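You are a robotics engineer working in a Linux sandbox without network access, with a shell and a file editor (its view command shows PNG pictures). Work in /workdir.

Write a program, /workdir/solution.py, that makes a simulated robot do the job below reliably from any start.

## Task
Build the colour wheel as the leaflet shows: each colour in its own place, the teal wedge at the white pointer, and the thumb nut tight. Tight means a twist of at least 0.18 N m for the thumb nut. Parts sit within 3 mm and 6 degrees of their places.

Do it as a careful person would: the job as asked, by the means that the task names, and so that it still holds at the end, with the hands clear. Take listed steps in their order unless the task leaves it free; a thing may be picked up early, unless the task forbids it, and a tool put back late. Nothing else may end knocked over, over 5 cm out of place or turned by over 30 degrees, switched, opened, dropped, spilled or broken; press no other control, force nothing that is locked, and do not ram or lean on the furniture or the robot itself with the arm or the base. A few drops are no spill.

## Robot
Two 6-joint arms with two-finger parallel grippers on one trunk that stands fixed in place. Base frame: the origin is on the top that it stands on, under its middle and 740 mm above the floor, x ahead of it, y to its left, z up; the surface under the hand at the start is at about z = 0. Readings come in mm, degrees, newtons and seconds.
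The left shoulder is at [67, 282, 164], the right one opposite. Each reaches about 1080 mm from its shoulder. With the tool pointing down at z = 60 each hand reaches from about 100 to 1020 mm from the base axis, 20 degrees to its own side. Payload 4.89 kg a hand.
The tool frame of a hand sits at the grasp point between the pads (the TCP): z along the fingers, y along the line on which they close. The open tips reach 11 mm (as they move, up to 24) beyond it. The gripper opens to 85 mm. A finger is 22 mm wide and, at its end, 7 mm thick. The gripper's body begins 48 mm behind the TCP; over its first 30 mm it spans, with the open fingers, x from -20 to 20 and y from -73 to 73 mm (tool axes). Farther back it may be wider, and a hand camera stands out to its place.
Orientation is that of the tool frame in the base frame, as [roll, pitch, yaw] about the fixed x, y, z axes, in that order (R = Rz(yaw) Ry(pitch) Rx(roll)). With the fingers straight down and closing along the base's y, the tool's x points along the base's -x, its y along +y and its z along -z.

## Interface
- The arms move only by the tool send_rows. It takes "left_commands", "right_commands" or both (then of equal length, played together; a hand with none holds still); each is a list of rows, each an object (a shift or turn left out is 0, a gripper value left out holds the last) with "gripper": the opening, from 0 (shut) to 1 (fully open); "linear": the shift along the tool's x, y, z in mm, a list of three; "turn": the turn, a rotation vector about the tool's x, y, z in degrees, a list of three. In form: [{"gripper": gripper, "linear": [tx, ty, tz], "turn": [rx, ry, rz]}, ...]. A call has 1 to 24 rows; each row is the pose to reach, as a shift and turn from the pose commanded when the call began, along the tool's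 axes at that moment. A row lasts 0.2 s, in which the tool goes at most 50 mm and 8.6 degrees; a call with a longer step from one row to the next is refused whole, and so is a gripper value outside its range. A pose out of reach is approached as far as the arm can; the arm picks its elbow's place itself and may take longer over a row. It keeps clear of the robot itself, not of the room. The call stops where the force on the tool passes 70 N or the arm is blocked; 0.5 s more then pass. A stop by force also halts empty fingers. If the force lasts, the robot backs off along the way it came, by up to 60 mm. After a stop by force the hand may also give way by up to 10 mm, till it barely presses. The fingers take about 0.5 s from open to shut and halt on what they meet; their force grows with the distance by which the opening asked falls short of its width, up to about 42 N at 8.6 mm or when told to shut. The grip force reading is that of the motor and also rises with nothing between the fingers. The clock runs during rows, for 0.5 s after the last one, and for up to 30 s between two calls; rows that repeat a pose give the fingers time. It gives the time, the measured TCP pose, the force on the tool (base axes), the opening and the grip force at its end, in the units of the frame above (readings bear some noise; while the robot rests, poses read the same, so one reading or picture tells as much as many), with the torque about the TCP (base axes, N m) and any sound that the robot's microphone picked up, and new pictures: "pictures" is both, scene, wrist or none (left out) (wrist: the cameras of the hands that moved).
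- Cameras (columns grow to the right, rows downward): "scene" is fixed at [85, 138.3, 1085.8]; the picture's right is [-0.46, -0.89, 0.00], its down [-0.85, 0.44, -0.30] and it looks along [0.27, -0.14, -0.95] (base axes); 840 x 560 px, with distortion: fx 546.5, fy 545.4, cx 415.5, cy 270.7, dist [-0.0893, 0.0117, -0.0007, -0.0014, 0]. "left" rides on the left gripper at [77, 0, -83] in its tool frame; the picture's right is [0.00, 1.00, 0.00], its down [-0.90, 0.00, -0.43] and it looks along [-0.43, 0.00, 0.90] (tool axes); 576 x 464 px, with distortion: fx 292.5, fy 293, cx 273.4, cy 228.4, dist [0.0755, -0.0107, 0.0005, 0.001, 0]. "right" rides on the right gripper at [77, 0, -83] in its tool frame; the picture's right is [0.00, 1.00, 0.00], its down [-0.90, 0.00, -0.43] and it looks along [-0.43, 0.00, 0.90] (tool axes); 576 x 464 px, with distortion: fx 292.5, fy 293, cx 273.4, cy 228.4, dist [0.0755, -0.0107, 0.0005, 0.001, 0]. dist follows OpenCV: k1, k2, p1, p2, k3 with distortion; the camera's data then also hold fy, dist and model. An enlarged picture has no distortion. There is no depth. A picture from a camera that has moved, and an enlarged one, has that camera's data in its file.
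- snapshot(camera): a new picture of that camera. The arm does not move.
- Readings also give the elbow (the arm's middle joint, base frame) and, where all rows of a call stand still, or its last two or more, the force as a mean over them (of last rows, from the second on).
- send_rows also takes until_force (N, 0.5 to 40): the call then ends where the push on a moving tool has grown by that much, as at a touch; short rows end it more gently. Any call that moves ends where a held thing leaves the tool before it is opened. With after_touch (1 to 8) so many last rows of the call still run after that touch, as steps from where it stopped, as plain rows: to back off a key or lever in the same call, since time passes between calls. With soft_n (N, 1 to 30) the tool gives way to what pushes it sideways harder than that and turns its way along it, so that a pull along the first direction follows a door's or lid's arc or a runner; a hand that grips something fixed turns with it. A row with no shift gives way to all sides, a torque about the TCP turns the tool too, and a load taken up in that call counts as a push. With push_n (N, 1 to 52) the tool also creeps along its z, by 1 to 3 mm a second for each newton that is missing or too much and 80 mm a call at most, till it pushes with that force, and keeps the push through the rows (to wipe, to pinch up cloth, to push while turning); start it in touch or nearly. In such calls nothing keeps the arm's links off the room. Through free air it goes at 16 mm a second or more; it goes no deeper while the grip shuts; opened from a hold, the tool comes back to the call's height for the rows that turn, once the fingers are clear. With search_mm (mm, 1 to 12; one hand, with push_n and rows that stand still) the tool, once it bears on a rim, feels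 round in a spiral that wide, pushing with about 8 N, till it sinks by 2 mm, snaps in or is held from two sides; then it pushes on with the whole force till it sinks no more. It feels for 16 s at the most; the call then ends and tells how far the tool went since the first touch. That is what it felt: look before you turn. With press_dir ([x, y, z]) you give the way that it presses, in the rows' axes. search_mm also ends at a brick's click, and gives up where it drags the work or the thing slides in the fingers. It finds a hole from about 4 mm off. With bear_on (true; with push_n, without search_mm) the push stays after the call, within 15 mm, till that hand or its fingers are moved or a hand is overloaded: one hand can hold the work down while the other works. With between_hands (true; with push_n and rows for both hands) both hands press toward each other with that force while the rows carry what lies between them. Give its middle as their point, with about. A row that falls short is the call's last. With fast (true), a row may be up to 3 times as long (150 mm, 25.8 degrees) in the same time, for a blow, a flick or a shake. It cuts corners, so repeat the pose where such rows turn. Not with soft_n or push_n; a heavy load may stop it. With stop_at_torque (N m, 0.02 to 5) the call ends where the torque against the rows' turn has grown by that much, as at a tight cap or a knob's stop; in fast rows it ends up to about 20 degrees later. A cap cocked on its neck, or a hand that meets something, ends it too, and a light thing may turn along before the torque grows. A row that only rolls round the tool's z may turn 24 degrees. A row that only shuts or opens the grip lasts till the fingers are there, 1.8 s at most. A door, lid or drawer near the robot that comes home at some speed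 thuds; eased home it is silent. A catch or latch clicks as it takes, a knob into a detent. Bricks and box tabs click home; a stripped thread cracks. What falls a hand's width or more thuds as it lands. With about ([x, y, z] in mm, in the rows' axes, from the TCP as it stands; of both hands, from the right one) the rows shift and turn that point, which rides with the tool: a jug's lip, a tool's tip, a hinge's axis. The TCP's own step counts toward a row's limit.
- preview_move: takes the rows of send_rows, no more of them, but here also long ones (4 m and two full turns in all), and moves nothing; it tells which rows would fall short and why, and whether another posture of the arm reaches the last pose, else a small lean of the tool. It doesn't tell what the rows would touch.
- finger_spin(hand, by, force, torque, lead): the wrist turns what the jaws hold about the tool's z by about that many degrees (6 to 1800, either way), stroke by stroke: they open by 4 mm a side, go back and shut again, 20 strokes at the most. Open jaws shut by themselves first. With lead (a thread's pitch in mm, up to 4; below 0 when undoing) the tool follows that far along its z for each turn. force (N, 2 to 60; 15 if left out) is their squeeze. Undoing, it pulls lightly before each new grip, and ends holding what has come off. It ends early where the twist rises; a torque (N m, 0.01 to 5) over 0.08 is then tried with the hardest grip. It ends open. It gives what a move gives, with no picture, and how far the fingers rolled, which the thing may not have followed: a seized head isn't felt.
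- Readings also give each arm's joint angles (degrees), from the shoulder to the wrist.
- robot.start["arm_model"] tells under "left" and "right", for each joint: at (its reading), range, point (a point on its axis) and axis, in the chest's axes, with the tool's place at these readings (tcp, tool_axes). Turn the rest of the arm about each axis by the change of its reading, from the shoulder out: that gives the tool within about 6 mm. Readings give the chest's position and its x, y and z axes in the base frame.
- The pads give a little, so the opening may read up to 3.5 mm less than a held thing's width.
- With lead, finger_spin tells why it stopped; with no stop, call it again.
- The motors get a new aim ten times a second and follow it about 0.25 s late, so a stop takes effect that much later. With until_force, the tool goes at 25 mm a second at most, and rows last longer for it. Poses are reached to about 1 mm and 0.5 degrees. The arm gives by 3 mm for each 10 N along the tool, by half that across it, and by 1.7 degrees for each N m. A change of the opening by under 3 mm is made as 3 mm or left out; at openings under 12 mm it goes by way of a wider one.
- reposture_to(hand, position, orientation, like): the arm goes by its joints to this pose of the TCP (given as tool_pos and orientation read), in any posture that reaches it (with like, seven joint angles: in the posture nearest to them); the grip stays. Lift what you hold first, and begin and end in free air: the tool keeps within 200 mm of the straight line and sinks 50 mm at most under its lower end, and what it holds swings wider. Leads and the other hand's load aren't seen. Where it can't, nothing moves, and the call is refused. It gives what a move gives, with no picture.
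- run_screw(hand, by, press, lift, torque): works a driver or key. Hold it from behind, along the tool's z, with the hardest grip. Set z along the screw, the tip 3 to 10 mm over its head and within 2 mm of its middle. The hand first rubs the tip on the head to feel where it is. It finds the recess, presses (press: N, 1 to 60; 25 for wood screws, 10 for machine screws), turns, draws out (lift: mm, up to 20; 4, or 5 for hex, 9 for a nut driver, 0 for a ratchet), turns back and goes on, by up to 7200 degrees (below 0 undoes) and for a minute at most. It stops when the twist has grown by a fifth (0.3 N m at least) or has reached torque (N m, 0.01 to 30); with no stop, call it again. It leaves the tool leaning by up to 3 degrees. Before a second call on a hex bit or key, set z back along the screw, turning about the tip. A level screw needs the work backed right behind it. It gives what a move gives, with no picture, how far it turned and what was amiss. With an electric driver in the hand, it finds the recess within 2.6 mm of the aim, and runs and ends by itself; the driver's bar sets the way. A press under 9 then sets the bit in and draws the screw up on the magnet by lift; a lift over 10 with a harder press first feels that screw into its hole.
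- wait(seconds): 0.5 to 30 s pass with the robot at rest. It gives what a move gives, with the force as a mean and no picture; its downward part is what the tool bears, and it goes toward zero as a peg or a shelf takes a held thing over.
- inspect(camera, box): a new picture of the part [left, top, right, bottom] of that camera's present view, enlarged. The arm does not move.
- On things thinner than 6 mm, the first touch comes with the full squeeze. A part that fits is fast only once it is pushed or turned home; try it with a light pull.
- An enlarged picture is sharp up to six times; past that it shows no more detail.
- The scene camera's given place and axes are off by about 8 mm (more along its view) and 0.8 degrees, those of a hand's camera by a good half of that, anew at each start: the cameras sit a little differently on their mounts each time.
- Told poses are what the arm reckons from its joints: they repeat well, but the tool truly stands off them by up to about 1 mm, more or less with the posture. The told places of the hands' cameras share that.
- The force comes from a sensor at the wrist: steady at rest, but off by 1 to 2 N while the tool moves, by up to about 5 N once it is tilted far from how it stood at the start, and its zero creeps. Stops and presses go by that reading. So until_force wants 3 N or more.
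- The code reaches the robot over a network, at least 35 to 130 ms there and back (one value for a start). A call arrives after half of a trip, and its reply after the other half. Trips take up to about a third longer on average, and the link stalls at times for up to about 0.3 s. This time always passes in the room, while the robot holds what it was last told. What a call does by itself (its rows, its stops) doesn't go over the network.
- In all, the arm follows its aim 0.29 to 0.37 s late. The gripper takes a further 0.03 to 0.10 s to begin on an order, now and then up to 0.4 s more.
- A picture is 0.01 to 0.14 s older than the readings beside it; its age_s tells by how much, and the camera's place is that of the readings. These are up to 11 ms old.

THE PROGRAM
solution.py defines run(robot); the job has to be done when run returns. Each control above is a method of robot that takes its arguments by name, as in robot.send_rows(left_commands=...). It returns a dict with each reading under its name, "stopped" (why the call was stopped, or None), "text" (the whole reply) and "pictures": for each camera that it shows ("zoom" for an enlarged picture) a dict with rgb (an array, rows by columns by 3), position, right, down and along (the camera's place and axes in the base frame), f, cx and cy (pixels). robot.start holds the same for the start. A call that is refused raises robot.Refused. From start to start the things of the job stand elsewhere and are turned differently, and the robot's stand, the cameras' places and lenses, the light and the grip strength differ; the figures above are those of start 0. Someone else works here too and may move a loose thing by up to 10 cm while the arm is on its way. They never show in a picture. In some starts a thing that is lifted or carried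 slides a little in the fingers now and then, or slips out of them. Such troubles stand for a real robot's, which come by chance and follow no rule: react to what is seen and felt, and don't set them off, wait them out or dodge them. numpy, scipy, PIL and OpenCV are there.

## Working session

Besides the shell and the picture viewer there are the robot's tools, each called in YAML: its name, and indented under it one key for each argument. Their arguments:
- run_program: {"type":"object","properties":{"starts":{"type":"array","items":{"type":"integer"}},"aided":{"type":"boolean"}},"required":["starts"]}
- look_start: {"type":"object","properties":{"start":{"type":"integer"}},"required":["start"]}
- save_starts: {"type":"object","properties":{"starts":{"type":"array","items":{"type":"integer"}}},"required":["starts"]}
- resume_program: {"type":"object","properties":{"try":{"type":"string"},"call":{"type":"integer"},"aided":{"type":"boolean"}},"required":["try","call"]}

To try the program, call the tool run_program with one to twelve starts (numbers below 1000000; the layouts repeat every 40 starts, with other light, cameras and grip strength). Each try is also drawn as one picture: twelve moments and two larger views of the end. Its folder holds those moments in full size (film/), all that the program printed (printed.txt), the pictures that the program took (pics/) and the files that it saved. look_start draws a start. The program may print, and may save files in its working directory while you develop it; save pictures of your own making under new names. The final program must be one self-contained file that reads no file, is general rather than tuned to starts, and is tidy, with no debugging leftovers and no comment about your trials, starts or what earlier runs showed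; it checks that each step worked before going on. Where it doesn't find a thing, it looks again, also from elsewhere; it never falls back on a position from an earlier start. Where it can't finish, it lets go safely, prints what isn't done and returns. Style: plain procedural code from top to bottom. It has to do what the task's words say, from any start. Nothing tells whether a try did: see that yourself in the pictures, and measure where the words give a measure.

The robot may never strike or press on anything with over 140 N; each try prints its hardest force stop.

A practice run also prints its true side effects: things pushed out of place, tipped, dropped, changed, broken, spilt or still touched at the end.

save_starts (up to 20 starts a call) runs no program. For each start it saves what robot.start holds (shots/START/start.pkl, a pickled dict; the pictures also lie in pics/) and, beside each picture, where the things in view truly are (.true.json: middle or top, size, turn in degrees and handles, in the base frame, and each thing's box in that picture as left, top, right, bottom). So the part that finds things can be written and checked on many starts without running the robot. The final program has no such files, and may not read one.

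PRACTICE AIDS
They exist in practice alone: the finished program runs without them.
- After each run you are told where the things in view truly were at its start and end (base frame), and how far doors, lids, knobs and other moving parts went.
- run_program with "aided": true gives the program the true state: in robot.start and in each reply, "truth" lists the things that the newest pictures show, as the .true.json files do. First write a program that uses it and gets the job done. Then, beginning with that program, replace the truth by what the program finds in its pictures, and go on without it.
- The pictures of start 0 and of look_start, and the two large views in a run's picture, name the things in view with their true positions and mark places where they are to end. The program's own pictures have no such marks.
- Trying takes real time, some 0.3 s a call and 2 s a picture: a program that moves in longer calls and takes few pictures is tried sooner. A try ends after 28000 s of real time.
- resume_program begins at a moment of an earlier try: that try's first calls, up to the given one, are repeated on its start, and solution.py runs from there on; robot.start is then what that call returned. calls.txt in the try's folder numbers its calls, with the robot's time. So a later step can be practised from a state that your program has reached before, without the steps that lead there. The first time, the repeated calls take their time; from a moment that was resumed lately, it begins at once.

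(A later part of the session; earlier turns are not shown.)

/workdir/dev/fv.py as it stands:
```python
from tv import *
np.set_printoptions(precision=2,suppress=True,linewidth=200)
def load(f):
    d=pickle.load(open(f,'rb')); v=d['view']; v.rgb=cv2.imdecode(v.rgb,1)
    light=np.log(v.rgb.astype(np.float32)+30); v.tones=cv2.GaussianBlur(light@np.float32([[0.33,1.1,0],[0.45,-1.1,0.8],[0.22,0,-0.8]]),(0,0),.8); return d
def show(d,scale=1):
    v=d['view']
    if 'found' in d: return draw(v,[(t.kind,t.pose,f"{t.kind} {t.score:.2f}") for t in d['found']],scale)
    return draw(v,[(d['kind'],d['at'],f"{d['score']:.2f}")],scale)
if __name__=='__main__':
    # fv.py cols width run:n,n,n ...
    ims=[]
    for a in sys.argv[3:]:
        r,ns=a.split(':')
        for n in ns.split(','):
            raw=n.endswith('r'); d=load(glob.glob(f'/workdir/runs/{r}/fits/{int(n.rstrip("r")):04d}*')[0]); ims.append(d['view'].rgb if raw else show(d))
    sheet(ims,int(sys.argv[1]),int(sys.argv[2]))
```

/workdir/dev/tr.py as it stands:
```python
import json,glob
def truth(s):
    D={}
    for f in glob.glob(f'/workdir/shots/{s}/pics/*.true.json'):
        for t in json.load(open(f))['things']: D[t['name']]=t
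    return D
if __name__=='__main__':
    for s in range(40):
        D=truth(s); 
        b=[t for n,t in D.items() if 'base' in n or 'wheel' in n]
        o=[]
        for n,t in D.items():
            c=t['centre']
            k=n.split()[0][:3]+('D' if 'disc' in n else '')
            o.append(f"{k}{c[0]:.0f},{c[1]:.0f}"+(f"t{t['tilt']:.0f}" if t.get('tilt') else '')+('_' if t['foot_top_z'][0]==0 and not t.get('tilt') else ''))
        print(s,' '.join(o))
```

run_program:
  starts: [0,2,7,13,20,34,9,10]

```text
start 0: the program ran to its end; ended at 1717 s after 1391 calls; force stops 0; side effects: none; picture: runs/012_start0/film.png
truly, at the start (base frame, mm): teal wedge middle [167.0, -248.0, 16.0], turned -100.0 degrees; navy wedge middle [226.0, 247.0, 28.0], turned 128.0 degrees; plum wedge middle [358.0, -244.0, 28.0], turned -110.0 degrees; pink wedge middle [362.0, 230.0, 28.0], turned 90.0 degrees; red wedge middle [185.0, -154.0, 21.0], turned -174.0 degrees; coral wedge middle [458.0, 230.0, 28.0], turned -90.0 degrees; mustard wedge middle [358.0, -151.0, 28.0], turned -65.0 degrees; cream wedge middle [212.0, 347.0, 28.0], turned 95.0 degrees; brown wedge middle [462.0, -150.0, 28.0], turned 90.0 degrees; sage wedge middle [358.0, 325.0, 28.0], turned -80.0 degrees; white sample disc middle [316.0, 480.0, 18.0], turned 171.0 degrees; grey sample disc middle [194.0, 438.0, 18.0], turned -33.0 degrees; black sample disc middle [445.0, 420.0, 23.0], turned -90.0 degrees; gold sample disc middle [460.0, 325.0, 23.0], turned -90.0 degrees; hub plate middle [465.0, -260.0, 21.0], turned -90.0 degrees; steel washer middle [330.0, -345.0, 22.0], turned -90.0 degrees
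truly, at the end (base frame, mm): teal wedge middle [420.0, 40.0, 52.0], turned -90.0 degrees; navy wedge middle [407.0, 3.0, 52.0], turned -126.0 degrees; plum wedge middle [375.0, -19.0, 52.0], turned -162.0 degrees; pink wedge middle [336.0, -20.0, 52.0], turned 163.0 degrees; red wedge middle [305.0, 4.0, 52.0], turned 126.0 degrees; coral wedge middle [294.0, 41.0, 52.0], turned 90.0 degrees; mustard wedge middle [305.0, 79.0, 52.0], turned 54.0 degrees; cream wedge middle [337.0, 102.0, 52.0], turned 18.0 degrees; brown wedge middle [338.0, -161.0, 28.0], turned -45.0 degrees; sage wedge middle [358.0, 325.0, 28.0], turned -80.0 degrees; white sample disc middle [316.0, 482.0, 18.0], turned 170.0 degrees; grey sample disc middle [191.0, 438.0, 17.0], turned -34.0 degrees; black sample disc middle [445.0, 420.0, 23.0], turned -90.0 degrees; gold sample disc middle [460.0, 325.0, 23.0], turned -90.0 degrees; hub plate middle [465.0, -260.0, 21.0], turned -90.0 degrees; thumb nut middle [248.0, -368.0, 26.0], turned 96.0 degrees
Not done: brown wedge

start 2: the program ran to its end; ended at 1161 s after 914 calls; force stops 0; side effects: none; picture: runs/012_start2/film.png
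truly, at the start (base frame, mm): teal wedge middle [183.0, -261.0, 16.0], turned 16.0 degrees; navy wedge middle [258.0, 229.0, 28.0], turned -65.0 degrees; plum wedge middle [358.0, -244.0, 28.0], turned -110.0 degrees; pink wedge middle [362.0, 230.0, 28.0], turned 90.0 degrees; red wedge middle [258.0, -150.0, 28.0], turned -80.0 degrees; coral wedge middle [458.0, 230.0, 28.0], turned -90.0 degrees; mustard wedge middle [358.0, -151.0, 28.0], turned -65.0 degrees; cream wedge middle [233.0, 343.0, 28.0], turned 81.0 degrees; brown wedge middle [462.0, -150.0, 28.0], turned 90.0 degrees; sage wedge middle [358.0, 325.0, 28.0], turned -80.0 degrees; white sample disc middle [355.0, 420.0, 23.0], turned -90.0 degrees; black sample disc middle [445.0, 420.0, 23.0], turned -90.0 degrees; gold sample disc middle [460.0, 325.0, 23.0], turned -90.0 degrees; hub plate middle [465.0, -260.0, 21.0], turned -90.0 degrees; steel washer middle [330.0, -345.0, 22.0], turned -90.0 degrees; thumb nut middle [148.0, -342.0, 14.0], turned 74.0 degrees
truly, at the end (base frame, mm): teal wedge middle [419.0, 40.0, 52.0], turned -90.0 degrees; navy wedge middle [407.0, 2.0, 52.0], turned -126.0 degrees; plum wedge middle [374.0, -21.0, 52.0], turned -162.0 degrees; pink wedge middle [335.0, -20.0, 52.0], turned 162.0 degrees; red wedge middle [304.0, 2.0, 52.0], turned 126.0 degrees; coral wedge middle [291.0, 39.0, 52.0], turned 90.0 degrees; mustard wedge middle [304.0, 76.0, 52.0], turned 54.0 degrees; cream wedge middle [335.0, 100.0, 52.0], turned 18.0 degrees; brown wedge middle [376.0, 100.0, 52.0], turned -18.0 degrees; sage wedge middle [407.0, 77.0, 52.0], turned -54.0 degrees; white sample disc middle [451.0, 136.0, 47.0], turned -132.0 degrees; grey sample disc middle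 [451.0, -57.0, 47.0], turned 111.0 degrees; black sample disc middle [259.0, -57.0, 47.0], turned -159.0 degrees; gold sample disc middle [259.0, 135.0, 47.0], turned -133.0 degrees; hub plate middle [355.0, 39.0, 59.0], turned -57.0 degrees; steel washer middle [355.0, 39.0, 70.0], turned -42.0 degrees
Not done: thumb nut

start 7: the program ran to its end; ended at 893 s after 672 calls; force stops 0; side effects: none; picture: runs/012_start7/film.png
truly, at the start (base frame, mm): teal wedge middle [232.0, -287.0, 28.0], turned -179.0 degrees; navy wedge middle [170.0, 229.0, 20.0], turned -47.0 degrees; plum wedge middle [358.0, -244.0, 28.0], turned -110.0 degrees; pink wedge middle [362.0, 230.0, 28.0], turned 90.0 degrees; red wedge middle [258.0, -150.0, 28.0], turned -80.0 degrees; coral wedge middle [458.0, 230.0, 28.0], turned -90.0 degrees; mustard wedge middle [358.0, -151.0, 28.0], turned -65.0 degrees; cream wedge middle [187.0, 337.0, 21.0], turned -21.0 degrees; brown wedge middle [478.0, -147.0, 28.0], turned 12.0 degrees; sage wedge middle [358.0, 325.0, 28.0], turned -80.0 degrees; white sample disc middle [316.0, 483.0, 17.0], turned 117.0 degrees; grey sample disc middle [180.0, 429.0, 18.0], turned 94.0 degrees; black sample disc middle [445.0, 420.0, 23.0], turned -90.0 degrees; gold sample disc middle [460.0, 325.0, 23.0], turned -90.0 degrees; hub plate middle [465.0, -260.0, 21.0], turned -90.0 degrees; steel washer middle [330.0, -345.0, 22.0], turned -90.0 degrees
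truly, at the end (base frame, mm): teal wedge middle [418.0, 40.0, 52.0], turned -90.0 degrees; navy wedge middle [407.0, 2.0, 52.0], turned -127.0 degrees; plum wedge middle [374.0, -20.0, 52.0], turned -162.0 degrees; pink wedge middle [336.0, -21.0, 52.0], turned 162.0 degrees; red wedge middle [305.0, 3.0, 52.0], turned 126.0 degrees; coral wedge middle [291.0, 39.0, 52.0], turned 90.0 degrees; mustard wedge middle [303.0, 77.0, 52.0], turned 54.0 degrees; cream wedge middle [335.0, 101.0, 52.0], turned 17.0 degrees; brown wedge middle [375.0, 101.0, 52.0], turned -18.0 degrees; sage wedge middle [406.0, 77.0, 52.0], turned -54.0 degrees; white sample disc middle [451.0, 136.0, 47.0], turned 24.0 degrees; grey sample disc middle [180.0, 429.0, 18.0], turned 94.0 degrees; black sample disc middle [445.0, 420.0, 23.0], turned -90.0 degrees; gold sample disc middle [460.0, 325.0, 23.0], turned -90.0 degrees; hub plate middle [465.0, -260.0, 21.0], turned -90.0 degrees; steel washer middle [330.0, -345.0, 22.0], turned -90.0 degrees
Not done: grey disc

start 13: the program ran to its end; ended at 1748 s after 1573 calls; force stops 0; side effects: none; picture: runs/012_start13/film.png
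truly, at the start (base frame, mm): teal wedge middle [134.0, 100.0, 24.0], turned 46.0 degrees; navy wedge middle [144.0, 585.0, 25.0], turned 133.0 degrees; plum wedge middle [308.0, 106.0, 28.0], turned -110.0 degrees; pink wedge middle [312.0, 580.0, 28.0], turned 90.0 degrees; red wedge middle [165.0, 208.0, 28.0], turned 167.0 degrees; coral wedge middle [398.0, 579.0, 28.0], turned 90.0 degrees; mustard wedge middle [308.0, 199.0, 28.0], turned -65.0 degrees; cream wedge middle [155.0, 723.0, 28.0], turned -12.0 degrees; brown wedge middle [421.0, 210.0, 28.0], turned 10.0 degrees; sage wedge middle [308.0, 675.0, 28.0], turned -80.0 degrees; white sample disc middle [305.0, 770.0, 23.0], turned -90.0 degrees; grey sample disc middle [238.0, 814.0, 23.0], turned -47.0 degrees; black sample disc middle [142.0, 827.0, 17.0], turned 52.0 degrees; gold sample disc middle [410.0, 675.0, 23.0], turned -90.0 degrees; hub plate middle [415.0, 90.0, 21.0], turned -90.0 degrees; steel washer middle [280.0, 5.0, 22.0], turned -90.0 degrees
truly, at the end (base frame, mm): teal wedge middle [368.0, 389.0, 52.0], turned -90.0 degrees; navy wedge middle [357.0, 351.0, 52.0], turned -126.0 degrees; plum wedge middle [325.0, 328.0, 52.0], turned -162.0 degrees; pink wedge middle [286.0, 328.0, 52.0], turned 162.0 degrees; coral wedge middle [242.0, 389.0, 52.0], turned 90.0 degrees; mustard wedge middle [253.0, 426.0, 52.0], turned 54.0 degrees; cream wedge middle [286.0, 449.0, 52.0], turned 18.0 degrees; brown wedge middle [325.0, 449.0, 52.0], turned -18.0 degrees; sage wedge middle [356.0, 426.0, 52.0], turned -54.0 degrees; white sample disc middle [401.0, 485.0, 47.0], turned -123.0 degrees; grey sample disc middle [402.0, 293.0, 47.0], turned -91.0 degrees; black sample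 disc middle [286.0, 138.0, 23.0], turned -48.0 degrees; gold sample disc middle [410.0, 675.0, 23.0], turned -90.0 degrees; hub plate middle [415.0, 90.0, 21.0], turned -90.0 degrees; steel washer middle [280.0, 5.0, 22.0], turned -90.0 degrees; thumb nut middle [91.0, -48.0, 14.0], turned 74.0 degrees
Not done: black disc

start 20: the program ran to its end; ended at 699 s after 530 calls; force stops 0; side effects: none; picture: runs/012_start20/film.png
truly, at the start (base frame, mm): teal wedge middle [178.0, -256.0, 22.0], turned 138.0 degrees; navy wedge middle [172.0, 156.0, 22.0], turned -90.0 degrees; plum wedge middle [358.0, -244.0, 28.0], turned -110.0 degrees; pink wedge middle [362.0, 230.0, 28.0], turned 90.0 degrees; red wedge middle [258.0, -150.0, 28.0], turned -80.0 degrees; coral wedge middle [458.0, 230.0, 28.0], turned -90.0 degrees; mustard wedge middle [358.0, -151.0, 28.0], turned -65.0 degrees; cream wedge middle [258.0, 326.0, 28.0], turned -110.0 degrees; brown wedge middle [462.0, -150.0, 28.0], turned 90.0 degrees; sage wedge middle [358.0, 325.0, 28.0], turned -80.0 degrees; white sample disc middle [182.0, 407.0, 18.0], turned 89.0 degrees; grey sample disc middle [277.0, 402.0, 23.0], turned 176.0 degrees; black sample disc middle [445.0, 420.0, 23.0], turned -90.0 degrees; gold sample disc middle [460.0, 325.0, 23.0], turned -90.0 degrees; hub plate middle [465.0, -260.0, 21.0], turned -90.0 degrees; steel washer middle [330.0, -345.0, 22.0], turned -90.0 degrees
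truly, at the end (base frame, mm): teal wedge middle [419.0, 40.0, 52.0], turned -91.0 degrees; navy wedge middle [406.0, 3.0, 52.0], turned -126.0 degrees; plum wedge middle [374.0, -20.0, 52.0], turned -162.0 degrees; pink wedge middle [336.0, -21.0, 52.0], turned 162.0 degrees; red wedge middle [303.0, 2.0, 52.0], turned 126.0 degrees; coral wedge middle [291.0, 40.0, 52.0], turned 90.0 degrees; mustard wedge middle [304.0, 77.0, 52.0], turned 54.0 degrees; cream wedge middle [336.0, 100.0, 52.0], turned 18.0 degrees; brown wedge middle [375.0, 100.0, 52.0], turned -18.0 degrees; sage wedge middle [407.0, 77.0, 52.0], turned -53.0 degrees; white sample disc middle [182.0, 407.0, 18.0], turned 89.0 degrees; grey sample disc middle [277.0, 402.0, 23.0], turned 176.0 degrees; black sample disc middle [445.0, 420.0, 23.0], turned -90.0 degrees; gold sample disc middle [460.0, 325.0, 23.0], turned -90.0 degrees; hub plate middle [465.0, -260.0, 21.0], turned -90.0 degrees; steel washer middle [330.0, -345.0, 22.0], turned -90.0 degrees
Not done: white disc

start 34: the program ran to its end; ended at 1550 s after 1311 calls; force stops 0; side effects: none; picture: runs/012_start34/film.png
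truly, at the start (base frame, mm): teal wedge middle [206.0, -256.0, 28.0], turned 164.0 degrees; navy wedge middle [208.0, 179.0, 28.0], turned -65.0 degrees; plum wedge middle [308.0, -294.0, 28.0], turned -110.0 degrees; pink wedge middle [312.0, 180.0, 28.0], turned 90.0 degrees; red wedge middle [117.0, -205.0, 16.0], turned 14.0 degrees; coral wedge middle [408.0, 180.0, 28.0], turned -90.0 degrees; mustard wedge middle [308.0, -201.0, 28.0], turned -65.0 degrees; cream wedge middle [110.0, 288.0, 16.0], turned -134.0 degrees; brown wedge middle [412.0, -200.0, 28.0], turned 90.0 degrees; sage wedge middle [308.0, 275.0, 28.0], turned -80.0 degrees; white sample disc middle [305.0, 370.0, 23.0], turned -90.0 degrees; grey sample disc middle [238.0, 417.0, 23.0], turned 6.0 degrees; black sample disc middle [395.0, 370.0, 23.0], turned -90.0 degrees; gold sample disc middle [249.0, 358.0, 23.0], turned 79.0 degrees; hub plate middle [415.0, -310.0, 21.0], turned -90.0 degrees; steel washer middle [280.0, -395.0, 22.0], turned -90.0 degrees
truly, at the end (base frame, mm): teal wedge middle [369.0, -11.0, 52.0], turned -90.0 degrees; navy wedge middle [357.0, -48.0, 52.0], turned -126.0 degrees; plum wedge middle [326.0, -71.0, 52.0], turned -162.0 degrees; pink wedge middle [287.0, -71.0, 52.0], turned 162.0 degrees; red wedge middle [255.0, -48.0, 52.0], turned 126.0 degrees; coral wedge middle [242.0, -11.0, 52.0], turned 90.0 degrees; mustard wedge middle [254.0, 27.0, 52.0], turned 54.0 degrees; cream wedge middle [286.0, 50.0, 52.0], turned 18.0 degrees; brown wedge middle [326.0, 51.0, 52.0], turned -18.0 degrees; sage wedge middle [357.0, 27.0, 52.0], turned -54.0 degrees; white sample disc middle [402.0, 87.0, 47.0], turned -134.0 degrees; grey sample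 disc middle [335.0, 190.0, 23.0], turned -48.0 degrees; black sample disc middle [395.0, 370.0, 23.0], turned -90.0 degrees; hub plate middle [415.0, -310.0, 21.0], turned -90.0 degrees; steel washer middle [280.0, -395.0, 22.0], turned -90.0 degrees; thumb nut middle [234.0, -478.0, 14.0], turned -110.0 degrees
Not done: grey disc

start 9: the program ran to its end; ended at 1017 s after 846 calls; force stops 0; side effects: none; picture: runs/012_start9/film.png
truly, at the start (base frame, mm): teal wedge middle [161.0, -338.0, 16.0], turned -72.0 degrees; navy wedge middle [155.0, 127.0, 16.0], turned -166.0 degrees; plum wedge middle [358.0, -294.0, 28.0], turned -110.0 degrees; pink wedge middle [362.0, 180.0, 28.0], turned 90.0 degrees; red wedge middle [257.0, -212.0, 28.0], turned 163.0 degrees; coral wedge middle [458.0, 180.0, 28.0], turned -90.0 degrees; mustard wedge middle [358.0, -201.0, 28.0], turned -65.0 degrees; cream wedge middle [181.0, 319.0, 16.0], turned 13.0 degrees; brown wedge middle [462.0, -200.0, 28.0], turned 90.0 degrees; sage wedge middle [358.0, 275.0, 28.0], turned -80.0 degrees; white sample disc middle [195.0, 391.0, 19.0], turned 99.0 degrees; grey sample disc middle [270.0, 342.0, 23.0], turned -33.0 degrees; black sample disc middle [315.0, 431.0, 18.0], turned -8.0 degrees; gold sample disc middle [460.0, 275.0, 23.0], turned -90.0 degrees; hub plate middle [465.0, -310.0, 21.0], turned -90.0 degrees; steel washer middle [330.0, -395.0, 22.0], turned -90.0 degrees
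truly, at the end (base frame, mm): teal wedge middle [419.0, -10.0, 52.0], turned -90.0 degrees; navy wedge middle [406.0, -47.0, 52.0], turned -126.0 degrees; plum wedge middle [374.0, -71.0, 52.0], turned -162.0 degrees; pink wedge middle [336.0, -70.0, 52.0], turned 162.0 degrees; red wedge middle [304.0, -48.0, 52.0], turned 126.0 degrees; coral wedge middle [292.0, -10.0, 52.0], turned 90.0 degrees; mustard wedge middle [305.0, 27.0, 52.0], turned 54.0 degrees; cream wedge middle [336.0, 50.0, 52.0], turned 18.0 degrees; brown wedge middle [339.0, -211.0, 28.0], turned -45.0 degrees; sage wedge middle [358.0, 275.0, 28.0], turned -80.0 degrees; white sample disc middle [195.0, 391.0, 18.0], turned 99.0 degrees; grey sample disc middle [270.0, 342.0, 23.0], turned -33.0 degrees; black sample disc middle [315.0, 432.0, 18.0], turned -10.0 degrees; gold sample disc middle [460.0, 275.0, 23.0], turned -90.0 degrees; hub plate middle [465.0, -310.0, 21.0], turned -90.0 degrees; thumb nut middle [282.0, -419.0, 26.0], turned 11.0 degrees
Not done: brown wedge

start 10: the program ran to its end; ended at 1415 s after 1179 calls; force stops 0; side effects: none; picture: runs/012_start10/film.png
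truly, at the start (base frame, mm): teal wedge middle [167.0, -120.0, 20.0], turned -56.0 degrees; plum wedge middle [358.0, -44.0, 28.0], turned -110.0 degrees; pink wedge middle [362.0, 430.0, 28.0], turned 90.0 degrees; red wedge middle [166.0, 33.0, 16.0], turned -109.0 degrees; coral wedge middle [458.0, 430.0, 28.0], turned -90.0 degrees; mustard wedge middle [358.0, 49.0, 28.0], turned -65.0 degrees; cream wedge middle [171.0, 557.0, 21.0], turned 95.0 degrees; brown wedge middle [462.0, 50.0, 28.0], turned 90.0 degrees; sage wedge middle [358.0, 525.0, 28.0], turned -80.0 degrees; white sample disc middle [355.0, 620.0, 23.0], turned -90.0 degrees; grey sample disc middle [219.0, 657.0, 23.0], turned -108.0 degrees; black sample disc middle [445.0, 620.0, 23.0], turned -90.0 degrees; gold sample disc middle [460.0, 525.0, 23.0], turned -90.0 degrees; hub plate middle [465.0, -60.0, 21.0], turned -90.0 degrees; steel washer middle [330.0, -145.0, 22.0], turned -90.0 degrees; thumb nut middle [246.0, -217.0, 14.0], turned -142.0 degrees
truly, at the end (base frame, mm): teal wedge middle [418.0, 239.0, 52.0], turned -90.0 degrees; navy wedge middle [407.0, 202.0, 52.0], turned -126.0 degrees; plum wedge middle [375.0, 178.0, 52.0], turned -162.0 degrees; pink wedge middle [336.0, 178.0, 52.0], turned 162.0 degrees; red wedge middle [303.0, 201.0, 52.0], turned 125.0 degrees; coral wedge middle [292.0, 239.0, 52.0], turned 90.0 degrees; mustard wedge middle [304.0, 276.0, 52.0], turned 54.0 degrees; cream wedge middle [335.0, 299.0, 52.0], turned 18.0 degrees; brown wedge middle [375.0, 300.0, 52.0], turned -18.0 degrees; sage wedge middle [406.0, 276.0, 52.0], turned -54.0 degrees; white sample disc middle [451.0, 335.0, 47.0], turned -134.0 degrees; grey sample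 disc middle [451.0, 143.0, 47.0], turned 151.0 degrees; black sample disc middle [259.0, 143.0, 47.0], turned -173.0 degrees; gold sample disc middle [258.0, 334.0, 47.0], turned -2.0 degrees; hub plate middle [355.0, 239.0, 59.0], turned -53.0 degrees; steel washer middle [437.0, 440.0, 14.0], turned -12.0 degrees
Not done: washer
```

```bash
cd /workdir/runs; cat > ../dev/lg.sh <<'E'
#!/bin/bash
# lg.sh run part nlines [skip]
awk -v p="install $2" 'index($0,p){f=1} f' /workdir/runs/$1/log.txt | grep -v "saved\|fit  see_held" | sed -E 's/stopped in row ([0-9]+) \([a-z]+ hand\): the force on the tool changed.* F /touch row \1 F /; s/  +/ /g' | tail -n +${4:-1} | head -${3:-40} | cut -c1-${W:-170}
E
chmod +x ../dev/lg.sh; ../dev/lg.sh 012_start0 brown 42; echo; ../dev/lg.sh 012_start34 grey 34; grep END 012*/log.txt
```

```text
 838 1062.2 install brown wedge
 838 1062.2 spot brown wedge [ 464. -151.8 17.9] 210 170
 842 1069.7 = detect [wedge[ 463.2 -150. 25.4]t0 s0.71 c[-33. 9. -9.]] 
 842 1069.7 = spot True 
 842 1069.7 = plan_grasp plan(right cost 28 rest None w15 lean 0 U[ 18. 464. 51. 0. 90. -12.]) cpu1.4
 842 1069.7 pick brown wedge plan(right cost 28 rest None w15 lean 0 U[ 18. 464. 51. 0. 90. -12
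 845 1076.9 fit 203 pick wedge s0.80 d [0.57 0.68 1.99] r [ 0.1 -0. -0.1]
 849 1084.8 = pick True 
 849 1084.8 put_in right brown wedge
 853 1094.2 fit 204 see_held wedge s0.66 d [ 0.33 -0.74 0.32] r [0.1 0.1 0.3]
 855 1095.5 fit 205 see_wheel wheel s0.93 d [ 0.68 0.44 -0.3 ] r [-0. -0. -0.]
 858 1099.1 fit 206 see_held wedge s0.56 d [-0.19 0.07 0.16] r [ 0. 0.9 -0.1]
 860 1100.4 fit 207 see_wheel wheel s0.89 d [ 0.61 0.63 -0.06] r [-0. -0. -0.1]
 863 1103.1 fit 208 see_held wedge s0.67 d [ 0.31 -0.25 -0.52] r [ 0. -0.8 0.3]
 865 1104.4 fit 209 see_wheel wheel s0.88 d [ 0.76 0.58 -0.2 ] r [-0. -0. -0.1]
 867 1105.7 ! send_rows touch row 9 F [-0.4, 0.2, -0.8] T [-0.17, -0.04, 0.02] P [376.6, 104.5, 82.7] w 14.3
 868 1109.1 = feel False 
 871 1111.4 fit 210 see_held wedge s0.72 d [-0.24 0.71 0.42] r [ 1.2 0.2 -0.2]
 873 1112.7 fit 211 see_wheel wheel s0.90 d [ 0.76 0.31 -0.26] r [-0. -0. -0.1]
 876 1114.9 ! send_rows touch row 7 F [-0.6, 0.0, -0.8] T [-0.11, -0.08, 0.02] P [376.1, 104.5, 81.9] w 14.3
 877 1118.2 = feel False 
 880 1120.5 fit 212 see_held wedge s0.69 d [-0.1 0.27 -0.05] r [ 0.9 0.3 -0. ]
 882 1121.8 fit 213 see_wheel wheel s0.90 d [ 0.71 0.64 -0.08] r [-0. -0. -0.1]
 885 1124.0 ! send_rows touch row 7 F [-0.3, 0.4, -0.2] T [-0.13, -0.04, 0.03] P [375.8, 105.4, 82.6] w 14.3
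 886 1127.3 = feel False 
 889 1129.6 fit 214 see_held wedge s0.66 d [-0.06 0.27 0.1 ] r [0.8 0.2 0.1]
 891 1130.9 fit 215 see_wheel wheel s0.89 d [ 0.79 0.6 -0.06] r [-0. -0. -0.1]
 894 1133.2 ! send_rows touch row 7 F [-0.5, -0.4, -0.4] T [-0.08, -0.06, 0.04] P [375.9, 105.1, 82.3] w 14.3
 895 1136.4 = feel False 
 896 1137.5 = put_in False 
 897 1139.1 put_down right wedge[375.8 102.5 57.5]t1 s0.71 c[-33. 9. -9.] 0
 902 1145.0 fit 216 see_held wedge s0.62 d [-0.2 -0.11 0.51] r [0.5 1.3 5. ]
 904 1146.6 ! send_rows touch row 14 F [-0.2, 0.6, -0.1] T [-0.06, -0.08, 0.02] P [339.1, -158.4, 52.6] w 14.3
 905 1151.2 = feel False 
 907 1154.2 = put_down None 
 907 1154.2 spot brown wedge [ 337.3 -162.3 27.5] 210 170
 910 1156.9 = detect [wedge[ 338.3 -161.5 27. ]t0 s0.76 c[-43. 10. -8.]] 
 910 1156.9 = spot True 
 910 1156.9 = plan_grasp plan(right cost 19 rest None w15 lean 0 U[ 22. 358. 52. 0. 90. 142.]) cpu1.4
 910 1156.9 pick brown wedge plan(right cost 19 rest None w15 lean 0 U[ 22. 358. 52. 0. 90. 142
 913 1161.3 fit 218 pick wedge s0.70 d [ 0.44 -0.08 0.33] r [ 0. -0. -0.1]
 917 1169.1 = pick True 

 790 969.4 install grey disc
 790 969.4 spot grey disc [238.5 415.8 23.5] 210 170
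 793 973.9 = detect [disc[238.6 416.2 24. ]t0 s0.92 c[ -9. -16. -20.], disc[249.6 356.7 22.3]t0 s0.85 c[ 6. 6. 34.]] 
 793 973.9 = spot True 
 793 973.9 = plan_grasp plan(left cost 47 rest None w36 lean 12 U[ 28. 158. 48. 5. 101. 64.]) cpu1.1
 793 973.9 pick grey disc plan(left cost 47 rest None w36 lean 12 U[ 28. 158. 48. 5. 101. 64
 796 978.6 fit 194 pick disc s0.91 d [ 0.1 -0.22 -0.58] r [-0. -0. -0.4]
 800 986.7 = pick True 
 800 986.7 put_in left grey disc
 804 993.8 fit 195 see_held disc s0.84 d [-0.06 1.19 -3.11] r [-0.8 1.2 1.3]
 806 994.9 fit 196 see_wheel wheel s0.79 d [ 0.24 -0.12 -0.09] r [0. 0. 0.]
 809 998.2 fit 197 see_held disc s0.84 d [0.02 0.02 0.02] r [ 0. -0. 0.6]
 811 999.4 fit 198 see_wheel wheel s0.76 d [ 0.44 -0.34 -0.31] r [ 0. 0. -0.]
 814 1001.9 fit 199 see_held disc s0.84 d [-0. 0.03 0.2 ] r [-0.4 0.2 0.4]
 816 1003.1 fit 200 see_wheel wheel s0.73 d [ 0.78 -0.35 -0.52] r [ 0. 0. -0.]
 818 1004.2 ! send_rows touch row 7 F [-0.4, 0.2, 0.8] T [-0.05, 0.03, -0.02] P [399.5, -112.5, 81.3] w 36.0
 819 1007.1 = feel False 
 822 1009.2 fit 201 see_held disc s0.86 d [-0.01 0. -0.07] r [ 0.2 -0.1 0.4]
 824 1010.4 fit 202 see_wheel wheel s0.72 d [ 0.63 -0.12 -0.47] r [0. 0. 0.1]
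 827 1012.4 ! send_rows touch row 7 F [-0.5, 0.6, 0.8] T [-0.03, 0.05, -0.02] P [398.5, -111.5, 79.8] w 36.0
 828 1015.4 = feel False 
 831 1017.6 fit 203 see_held disc s0.85 d [-0.01 -0.01 0.05] r [-0.1 0.1 0.2]
 833 1018.7 fit 204 see_wheel wheel s0.68 d [ 0.65 -0.32 -0.5 ] r [0. 0. 0.1]
 836 1020.7 ! send_rows touch row 6 F [-0.1, 0.1, 0.7] T [-0.07, 0.01, -0.02] P [399.2, -112.2, 81.1] w 36.0
 837 1023.5 = feel False 
 840 1025.7 fit 205 see_held disc s0.85 d [ 0.01 -0. -0.07] r [ 0.1 -0.1 0.4]
 842 1026.8 fit 206 see_wheel wheel s0.69 d [ 0.43 -0.15 -0.36] r [0. 0. 0.1]
 845 1028.8 ! send_rows touch row 7 F [-1.0, 0.4, 0.9] T [-0.04, -0.06, -0.03] P [398.0, -112.2, 80.3] w 36.0
 846 1031.8 = feel False 
 847 1032.9 = put_in False cpu1.0
 848 1034.4 put_down left disc[ 402.6 -107.9 54.4]t0 s0.92 c[ -9. -16. -20.] 0
 851 1038.1 fit 207 see_held disc s0.86 d [-0.04 -0.13 -0.17] r [-0.1 0.1 0.1]
 853 1039.7 ! send_rows touch row 15 F [-0.6, 0.7, 0.6] T [-0.17, -0.09, -0.04] P [333.2, 184.0, 49.9] w 36.0
 854 1044.4 = feel False 
012_start0/log.txt:1391 1716.6 END cpu 102
012_start10/log.txt:1179 1415.3 END cpu 98
012_start13/log.txt:1573 1748.1 END cpu 111
012_start2/log.txt: 914 1160.7 END cpu 108
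012_start20/log.txt: 530  698.6 END cpu 76
012_start34/log.txt:1311 1550.3 END cpu 106
012_start7/log.txt: 672  892.7 END cpu 78
012_start9/log.txt: 846 1017.4 END cpu 80
```

```bash
cd /workdir/runs; ../dev/lg.sh 012_start2 thumb 16; echo; ../dev/lg.sh 012_start7 grey 10; echo; ../dev/lg.sh 012_start20 white 10; echo;  ../dev/lg.sh 012_start10 washer 40
```

```text
 834 1051.6 install thumb nut
 834 1051.6 spot thumb nut [ 150.5 -340.2 16.5] 210 170
 837 1056.0 = detect [nut[ 147.8 -342.9 8.1]t0 s0.90 c[-6. 6. 27.]] 
 837 1056.0 = spot True 
 837 1056.0 = plan_grasp plan(right cost 58 rest 0 w30 lean 38 U[ 28. 121. 36. 30. 115. -36.]) cpu1.1
 837 1056.0 pick thumb nut plan(right cost 58 rest 0 w30 lean 38 U[ 28. 121. 36. 30. 115. -36.]
 840 1060.3 fit 216 pick nut s0.76 d [-0.16 1.4 -1.62] r [-0. 0. -0.1]
 843 1064.9 = feel False 
 844 1066.5 = pick False 
 844 1066.5 spot thumb nut [ 147.7 -341.5 6.5] 210 170
 847 1069.3 = detect [nut[ 147.8 -343.1 7.1]t0 s0.91 c[ 7. 5. 27.]] 
 847 1069.3 = spot True 
 847 1069.3 = plan_grasp plan(right cost 58 rest 0 w30 lean 38 U[ 32. 122. 35. 28. 117. -40.]) 
 847 1069.3 pick thumb nut plan(right cost 58 rest 0 w30 lean 38 U[ 32. 122. 35. 28. 117. -40.]
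 850 1073.6 fit 218 pick nut s0.72 d [-0.43 1.87 -0.36] r [-0. -0. 0.5]
 853 1077.8 = feel False 

 648 864.6 install grey disc
 648 864.6 spot grey disc [179.9 429.6 15.9] 210 170
 651 869.6 = detect [disc[180.7 429.4 18.1]t90 s0.78 c[ -7. -17. -20.]] 
 651 869.6 = spot True 
 651 869.6 = plan_grasp None 
 651 869.6 spot grey disc [180.7 429.4 18.1] 210 170
 654 872.8 = detect [disc[180.5 429.5 18.3]t90 s0.68 c[ -9. -17. -20.]] 
 654 872.8 = spot True cpu1.0
 654 872.8 = plan_grasp None 
 654 872.8 spot grey disc [180.5 429.5 18.3] 210 170

 506 670.2 install white disc
 506 670.2 spot white disc [179.8 408.5 16.9] 210 170
 509 674.6 = detect [disc[181.2 407.6 18.4]t90 s0.91 c[ 21. -13. -17.]] cpu1.1
 509 674.6 = spot True cpu1.4
 509 674.6 = plan_grasp None 
 509 674.6 spot white disc [181.2 407.6 18.4] 210 170
 512 678.2 = detect [disc[181.7 407.5 18.5]t90 s0.92 c[ 22. -14. -17.]] 
 512 678.2 = spot True cpu1.2
 512 678.2 = plan_grasp None 
 512 678.2 spot white disc [181.7 407.5 18.5] 210 170

1093 1320.5 install washer
1093 1320.5 spot washer [ 330.6 -144.6 19.7] 210 170
1096 1324.7 = detect [washer[ 330.4 -145.1 21.8]t0 s0.96 c[ 5. -12. -16.]] 
1096 1324.7 = spot True 
1096 1324.7 = plan_grasp plan(left cost 23 rest None w24 lean 0 U[ -52. 612. 45. -0. 90. -140.]) cpu2.2
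1096 1324.7 pick washer plan(left cost 23 rest None w24 lean 0 U[ -52. 612. 45. -0. 90.
1099 1329.6 fit 274 pick washer s0.93 d [-0.04 -0.05 0.03] r [ 0. 0. -0.]
1103 1337.0 = pick True 
1103 1337.0 put_in left washer
1106 1341.3 fit 275 see_held washer s0.88 d [-0.87 1.36 0.58] r [ 2.5 -1.4 -0. ]
1108 1342.5 fit 276 see_wheel wheel s0.71 d [-0.15 -1.3 -0.29] r [ 0. -0. 0.1]
1111 1345.6 fit 277 see_held washer s0.89 d [-0.05 0.08 -0.11] r [ 0.3 -0.1 0. ]
1113 1346.8 fit 278 see_wheel wheel s0.71 d [-0.24 -1.18 -0.14] r [ 0. -0. 0.2]
1116 1349.4 fit 279 see_held washer s0.89 d [-0.09 0.09 -0.18] r [0.1 0.1 0. ]
1118 1350.6 fit 280 see_wheel wheel s0.73 d [-0.23 -1.27 -0.07] r [0. 0. 0.1]
1120 1351.7 ! send_rows touch row 7 F [-0.3, -0.9, 0.3] T [0.13, -0.03, 0.02] P [357.6, 239.0, 107.4] w 24.1
1121 1354.9 = feel False 
1124 1357.1 fit 281 see_held washer s0.81 d [-0.02 -0.01 -0.02] r [-0.1 -0. -0. ]
1126 1358.3 fit 282 see_wheel wheel s0.72 d [-0.18 -1.25 -0.01] r [0. 0. 0.2]
1129 1360.4 ! send_rows touch row 6 F [0.6, -1.5, 0.3] T [0.2, 0.08, 0.02] P [357.2, 238.3, 107.2] w 24.1
1130 1363.3 = feel False 
1133 1365.5 fit 283 see_held washer s0.86 d [-0.03 0.01 -0.04] r [0. 0.1 0. ]
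1135 1366.8 fit 284 see_wheel wheel s0.72 d [-0.26 -1.14 -0.2 ] r [0. 0. 0.2]
1138 1368.8 ! send_rows touch row 7 F [-0.5, -0.7, 0.0] T [0.21, -0.03, 0.01] P [356.5, 239.2, 106.7] w 24.1
1139 1371.8 = feel False 
1142 1374.0 fit 285 see_held washer s0.84 d [-0.05 0.05 -0.08] r [ 0.1 0.1 -0. ]
1144 1375.3 fit 286 see_wheel wheel s0.75 d [-0.25 -1.4 -0.26] r [0. 0. 0.2]
1147 1377.3 ! send_rows touch row 7 F [0.5, -1.6, -0.4] T [0.22, 0.08, 0.02] P [356.8, 237.7, 107.2] w 24.1
1148 1380.4 = feel False 
1149 1381.5 = put_in False 
1150 1383.1 put_down left washer[355.1 238.1 84.1]t0 s0.96 c[ 5. -12. -16.] 0
1153 1386.2 fit 287 see_held washer s0.91 d [ 0.14 -0.03 0.28] r [ 0.1 1. -0. ]
1155 1387.9 ! send_rows touch row 14 F [0.7, -1.2, 1.2] T [0.16, 0.11, 0.02] P [437.1, 440.8, 36.5] w 24.1
1156 1392.3 = feel False 
1158 1395.2 = put_down None 
1158 1395.2 spot washer [435.5 440.3 14. ] 210 170
1161 1397.9 = detect [washer[436.7 439.5 13.6]t0 s0.90 c[-15. -4. -12.]] 
1161 1397.9 = spot True 
1161 1397.9 = plan_grasp None 
1161 1397.9 spot washer [436.7 439.5 13.6] 210 170
```

```bash
cd /workdir/dev; export OMP_NUM_THREADS=1 OPENBLAS_NUM_THREADS=1; python3 fv.py 3 576 012_start10:283,284 012_start34:203,204 012_start2:215,216; grep -h "see_wheel" ../runs/012_start10/log.txt | awk '{print $7,$9,$10,$11,$12}' | tr '\n' ';' | tail -c 1500
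```

```text
s0.67 [-0. -0.46 -0.02] r;s0.66 [-0.4 -0.65 -0.21] r;s0.76 [-0.08 -0.5 -0.08] r;s0.73 [-0.01 -0.69 -0.03] r;s0.81 [-0.23 -0.93 -0.12] r;s0.77 [-0.16 -0.52 -0.19] r;s0.75 [-0.22 -0.75 -0.03] r;s0.60 [-0.12 -0.62 -0.05] r;s0.78 [ 0.14 -0.78 -0.33];s0.81 [ 0.06 -0.77 0.07];s0.80 [-0.01 -0.73 -0.04] r;s0.73 [-0.1 -0.65 -0.02] r;s0.77 [-0.03 -0.75 0.18] r;s0.73 [ 0.17 -0.5 0.23];s0.72 [ 0.18 -0.52 0.21];s0.72 [-0.09 -0.6 0.33] r;s0.76 [-0.49 -0.73 0.07] r;s0.73 [-0.41 -0.57 -0.04] r;s0.67 [-0.84 -1. 0.32] r;s0.61 [-0.67 -0.92 0.16] r;s0.59 [-0.58 -0.89 0.09] r;s0.59 [-0.71 -0.97 0.29] r;s0.76 [-0.6 -0.8 0.11] r;s0.74 [-0.58 -0.89 -0.02] r;s0.73 [-0.78 -0.94 0.22] r;s0.62 [-0.55 -0.8 0.32] r;s0.55 [-0.64 -1.05 0.35] r;s0.62 [-0.53 -0.76 0.11] r;s0.76 [-0.55 -0.91 -0.17] r;s0.73 [-0.77 -0.97 0.05] r;s0.74 [-1.02 -1.09 0.29] r;s0.62 [-1.12 -1.11 0.45] r;s0.87 [-0.9 -1.2 0.12] r;s0.78 [-0.98 -1.01 0. ];s0.75 [-0.68 -0.96 0.05] r;s0.72 [-0.48 -1.01 0.11] r;s0.71 [-0.8 -1.13 0.2 ];s0.63 [-0.66 -1.3 0.2 ];s0.61 [-0.77 -1.26 0.22] r;s0.88 [-0.54 -1.31 0.13] r;s0.75 [-0.52 -1.21 0.02] r;s0.73 [-0.65 -1.02 0.06] r;s0.70 [-0.9 -1.2 -0.01] r;s0.84 [-1.02 -1.61 0.05] r;s0.84 [-0.81 -1.32 0.05] r;s0.67 [-0.75 -1.38 0.27] r;s0.69 [-0.12 -1.21 -0.23] r;s0.70 [-0.35 -1.29 -0.16] r;s0.67 [-0.18 -1.48 -0.27] r;s0.67 [-0.03 -1.09 -0.01] r;s0.71 [-0.15 -1.3 -0.29] r;s0.71 [-0.24 -1.18 -0.14] r;s0.73 [-0.23 -1.27 -0.07] r;s0.72 [-0.18 -1.25 -0.01] r;s0.72 [-0.26 -1.14 -0.2 ];s0.75 [-0.25 -1.4 -0.26] r;
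```

View /workdir/dev/a.png

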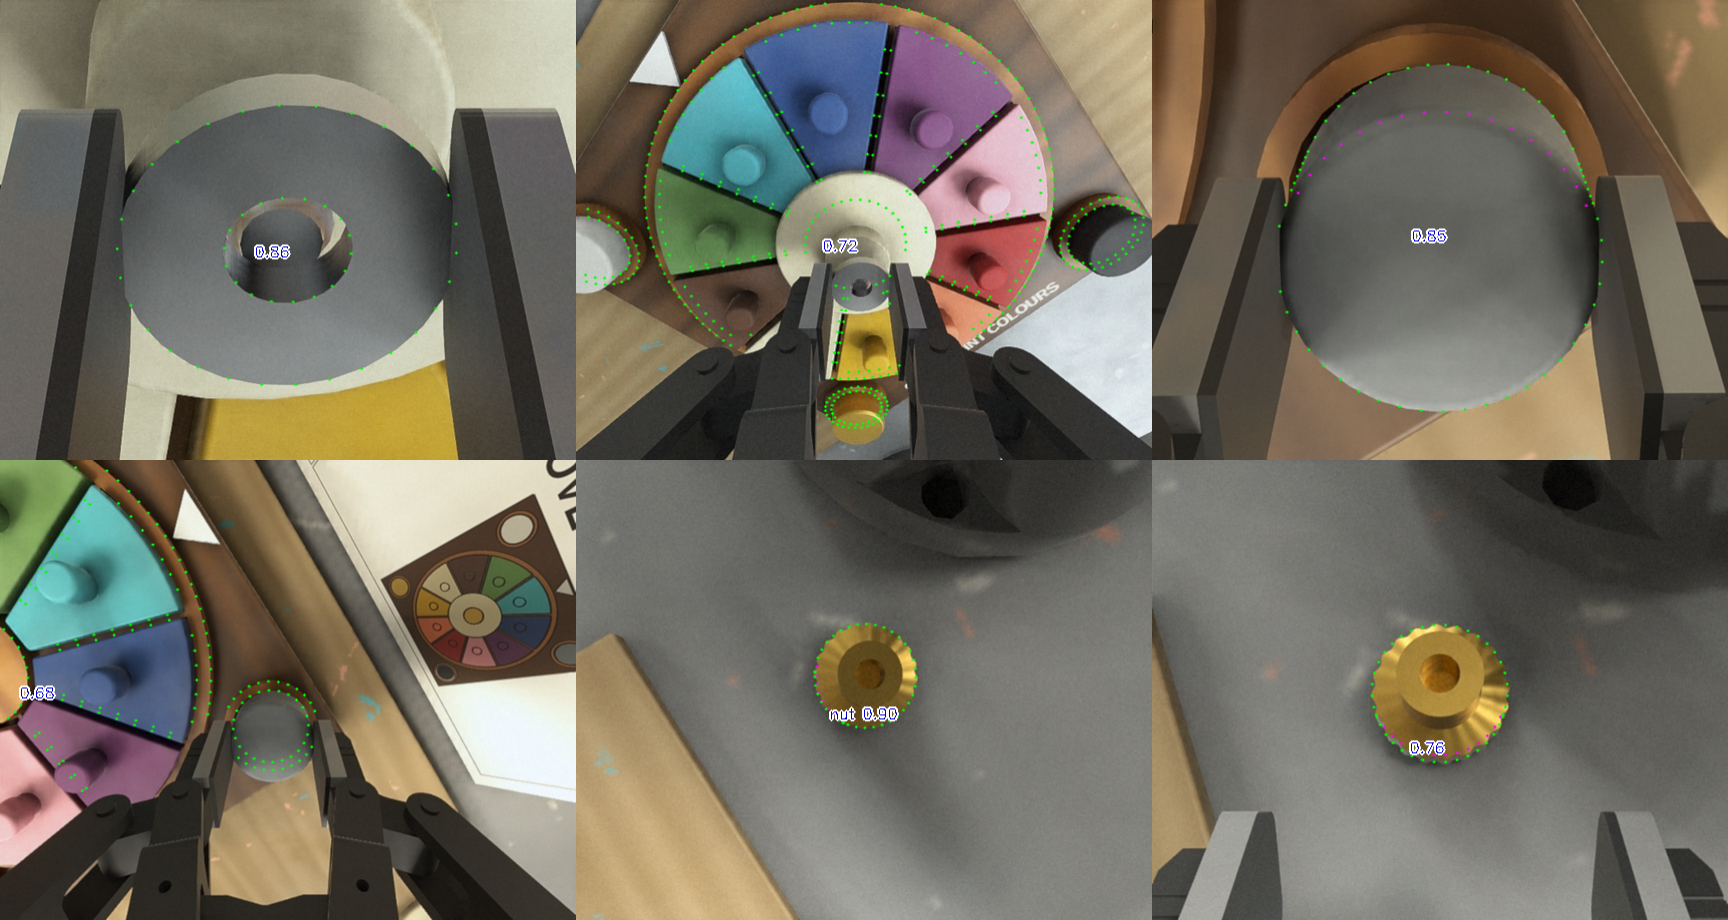

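```bash
cd /workdir/dev; export OMP_NUM_THREADS=1 OPENBLAS_NUM_THREADS=1; python3 - <<'E'
import tr,json,glob,re,collections
for s in (18,21,31):
    for n,t in tr.truth(s).items():
        if n.startswith('col'): print(json.dumps(t)[:400])
st=collections.defaultdict(list)
for f in sorted(glob.glob('../runs/012*/log.txt')):
    txt=open(f).read()
    for m in re.finditer(r' put_in (\w+) ([\w ]+)\n(.*?)= put_in (\w+)',txt,re.S):
        st[m[2].split()[-1]].append(str(m[3].count('! send_rows'))+('' if m[4]=='True' else 'F'))
    print(f[8:20],'check false',txt.count('check_seat False'),'pick false',txt.count('pick False'),'spot false',txt.count('spot False'),'travel false',txt.count('travel False'), 'left the tool',len(re.findall('leaves|left the|slip',txt)))
for k,v in st.items(): print(k,' '.join(v))
E
grep -h "! send_rows" ../runs/012_start10/log.txt | tail -1 | cut -c1-700; grep -h "! " ../runs/012*/log.txt | grep -v "changed by as much" | cut -c1-300 | head -5; ./lg.sh 012_start13 black 400 | grep -v "fit\|feel" | head -24
```

```text
{"name": "colour leaflet", "centre": [631.0, 240.0, 133.0], "size": [420.0, 193.0, 265.0], "yaw": -90.0, "tilt": 0, "foot_top_z": [0.0, 265.0], "box": [-32, 263, 42, 360]}
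{"name": "colour leaflet", "centre": [631.0, 40.0, 133.0], "size": [420.0, 193.0, 265.0], "yaw": -90.0, "tilt": 0, "foot_top_z": [0.0, 265.0], "box": [-35, 113, 258, 426]}
{"name": "colour leaflet", "centre": [628.0, 25.0, 133.0], "size": [420.0, 193.0, 265.0], "yaw": -90.0, "tilt": 0, "foot_top_z": [0.0, 265.0], "box": [-33, 54, 121, 247]}
012_start0/l check false 0 pick false 0 spot false 0 travel false 0 left the tool 2
012_start10/ check false 0 pick false 0 spot false 0 travel false 0 left the tool 0
012_start13/ check false 0 pick false 0 spot false 0 travel false 0 left the tool 0
012_start2/l check false 1 pick false 9 spot false 0 travel false 0 left the tool 0
012_start20/ check false 0 pick false 0 spot false 0 travel false 1 left the tool 2
012_start34/ check false 0 pick false 0 spot false 0 travel false 0 left the tool 0
012_start7/l check false 0 pick false 0 spot false 0 travel false 0 left the tool 2
012_start9/l check false 0 pick false 0 spot false 0 travel false 1 left the tool 2
wedge 1 0 1 1 1 4F 4F 4F 4 4F 4F 4F 1 4F 2 4F 4F 4F 4F 4F 4F 4F 4F 1 2 3 1 3 4F 4 5F 2 1 0 1 1 1 1 4F 4F 4F 4 1 1 1 2 1 1 1 1 1 1 1 4F 1 1 1 2 4F 1 1 1 1 0 1 1 1F 0 1 4F 2 1 1 1 4 1 1 1 4F 4F 3 1 1 4F 4F 3 1 1 4 1 1 1 4F 4F 1 1 0F 1 2 1 1 1 1 1 1 1 1 1 1F 4F 4F 4F 4F 4F 4F 4F
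disc 2 1 1 4F 4F 4F 4F 3 1 4F 4F 4F 4F 4F 2 4F 4F 4F 4F 4F 4F 4F 4F 1 1 2 1 1 4F 4F 4F 4F 4F 4F 4F 4F 2
plate 1 1
washer 4F 1
1155 1387.9    ! send_rows stopped in row 14 (left hand): the force on the tool changed by as much as was asked; the commanded pose now lies on the row's line, as far along as the tool got | left joints allow a turn about the tool's z of: [310.0, -30.0] stopped in row 14 (left hand): the force on the tool changed by as much as was asked; the commanded pose now lies on the row's line, as far along as the tool got F [0.7, -1.2, 1.2] T [0.16, 0.11, 0.02] P [437.1, 440.8, 36.5] w 24.1
1248 1548.3   ! send_rows stopped in row 4 (right hand): the held thing left the tool; the commanded pose is now the measured one | right joints allow a turn about the tool's z of: [30.0, -320.0] stopped in row 4 (right hand): the held thing left the tool; the commanded pose is now the measured one 
 247  346.7     ! send_rows stopped in row 5 (left hand): the held thing left the tool; the commanded pose is now the measured one | left joints allow a turn about the tool's z of: [270.0, -70.0] stopped in row 5 (left hand): the held thing left the tool; the commanded pose is now the measured one F
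 485  654.9   ! send_rows stopped in row 7 (left hand): the held thing left the tool; the commanded pose is now the measured one | left joints allow a turn about the tool's z of: [110.0, -10.0] stopped in row 7 (left hand): the held thing left the tool; the commanded pose is now the measured one F [
 364  495.5     ! send_rows stopped in row 4 (right hand): the held thing left the tool; the commanded pose is now the measured one | right joints allow a turn about the tool's z of: [160.0, -180.0] stopped in row 4 (right hand): the held thing left the tool; the commanded pose is now the measured o
1050 1205.2 install black disc
1050 1205.2 spot black disc [141.5 827.2 12.8] 210 170
1053 1211.2 = detect [disc[141.8 828.8 15.8]t22 s0.85 c[-73. -13. -20.], disc[144.1 792. 23.7]t89 s0.35 c[ 1. -14. -19.]] 
1053 1211.2 = spot True cpu1.1
1053 1211.2 = plan_grasp plan(left cost 34 rest None w36 lean 12 U[102. 389. 39. 10. 84. -61.]) 
1053 1211.2 pick black disc plan(left cost 34 rest None w36 lean 12 U[102. 389. 39. 10. 84. -61
1060 1224.8 = pick True 
1060 1224.8 put_in left black disc
1080 1243.3 ! send_rows touch row 5 F [1.5, -0.4, 0.8] T [0.02, 0.21, 0.06] P [207.2, 287.2, 76.6] w 36.0
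1089 1251.0 ! send_rows touch row 4 F [1.2, 0.0, 0.3] T [0.0, 0.19, 0.05] P [207.1, 287.1, 76.8] w 36.0
1098 1258.3 ! send_rows touch row 5 F [0.9, -0.4, 1.1] T [0.02, 0.11, 0.05] P [207.1, 287.3, 76.5] w 36.0
1107 1266.2 ! send_rows touch row 4 F [0.9, -0.3, 0.2] T [0.01, 0.16, 0.05] P [207.5, 287.5, 76.5] w 36.0
1109 1269.6 = put_in False 
1110 1271.1 put_down left disc[209.3 291.1 54.5]t0 s0.85 c[-73. -13. -20.] 0
1115 1275.2 ! send_rows touch row 14 F [1.6, 0.5, 0.6] T [-0.1, 0.22, 0.03] P [280.5, 135.4, 45.7] w 36.0
1118 1282.3 = put_down None 
1118 1282.3 spot black disc [284.5 139.5 23. ] 210 170
1121 1285.2 = detect [disc[283.4 138.1 22.5]t0 s0.93 c[-65. -13. -20.]] 
1121 1285.2 = spot True 
1121 1285.2 = plan_grasp plan(left cost 21 rest None w36 lean 12 U[ -38. 351. 46. 4. 101. -112.]) cpu1.2
1121 1285.2 pick black disc plan(left cost 21 rest None w36 lean 12 U[ -38. 351. 46. 4. 101
1128 1296.9 = pick True 
1128 1296.9 put_in left black disc
1145 1309.8 ! send_rows touch row 5 F [1.3, -0.3, 0.0] T [0.04, 0.2, 0.06] P [209.2, 288.0, 78.1] w 35.6
```

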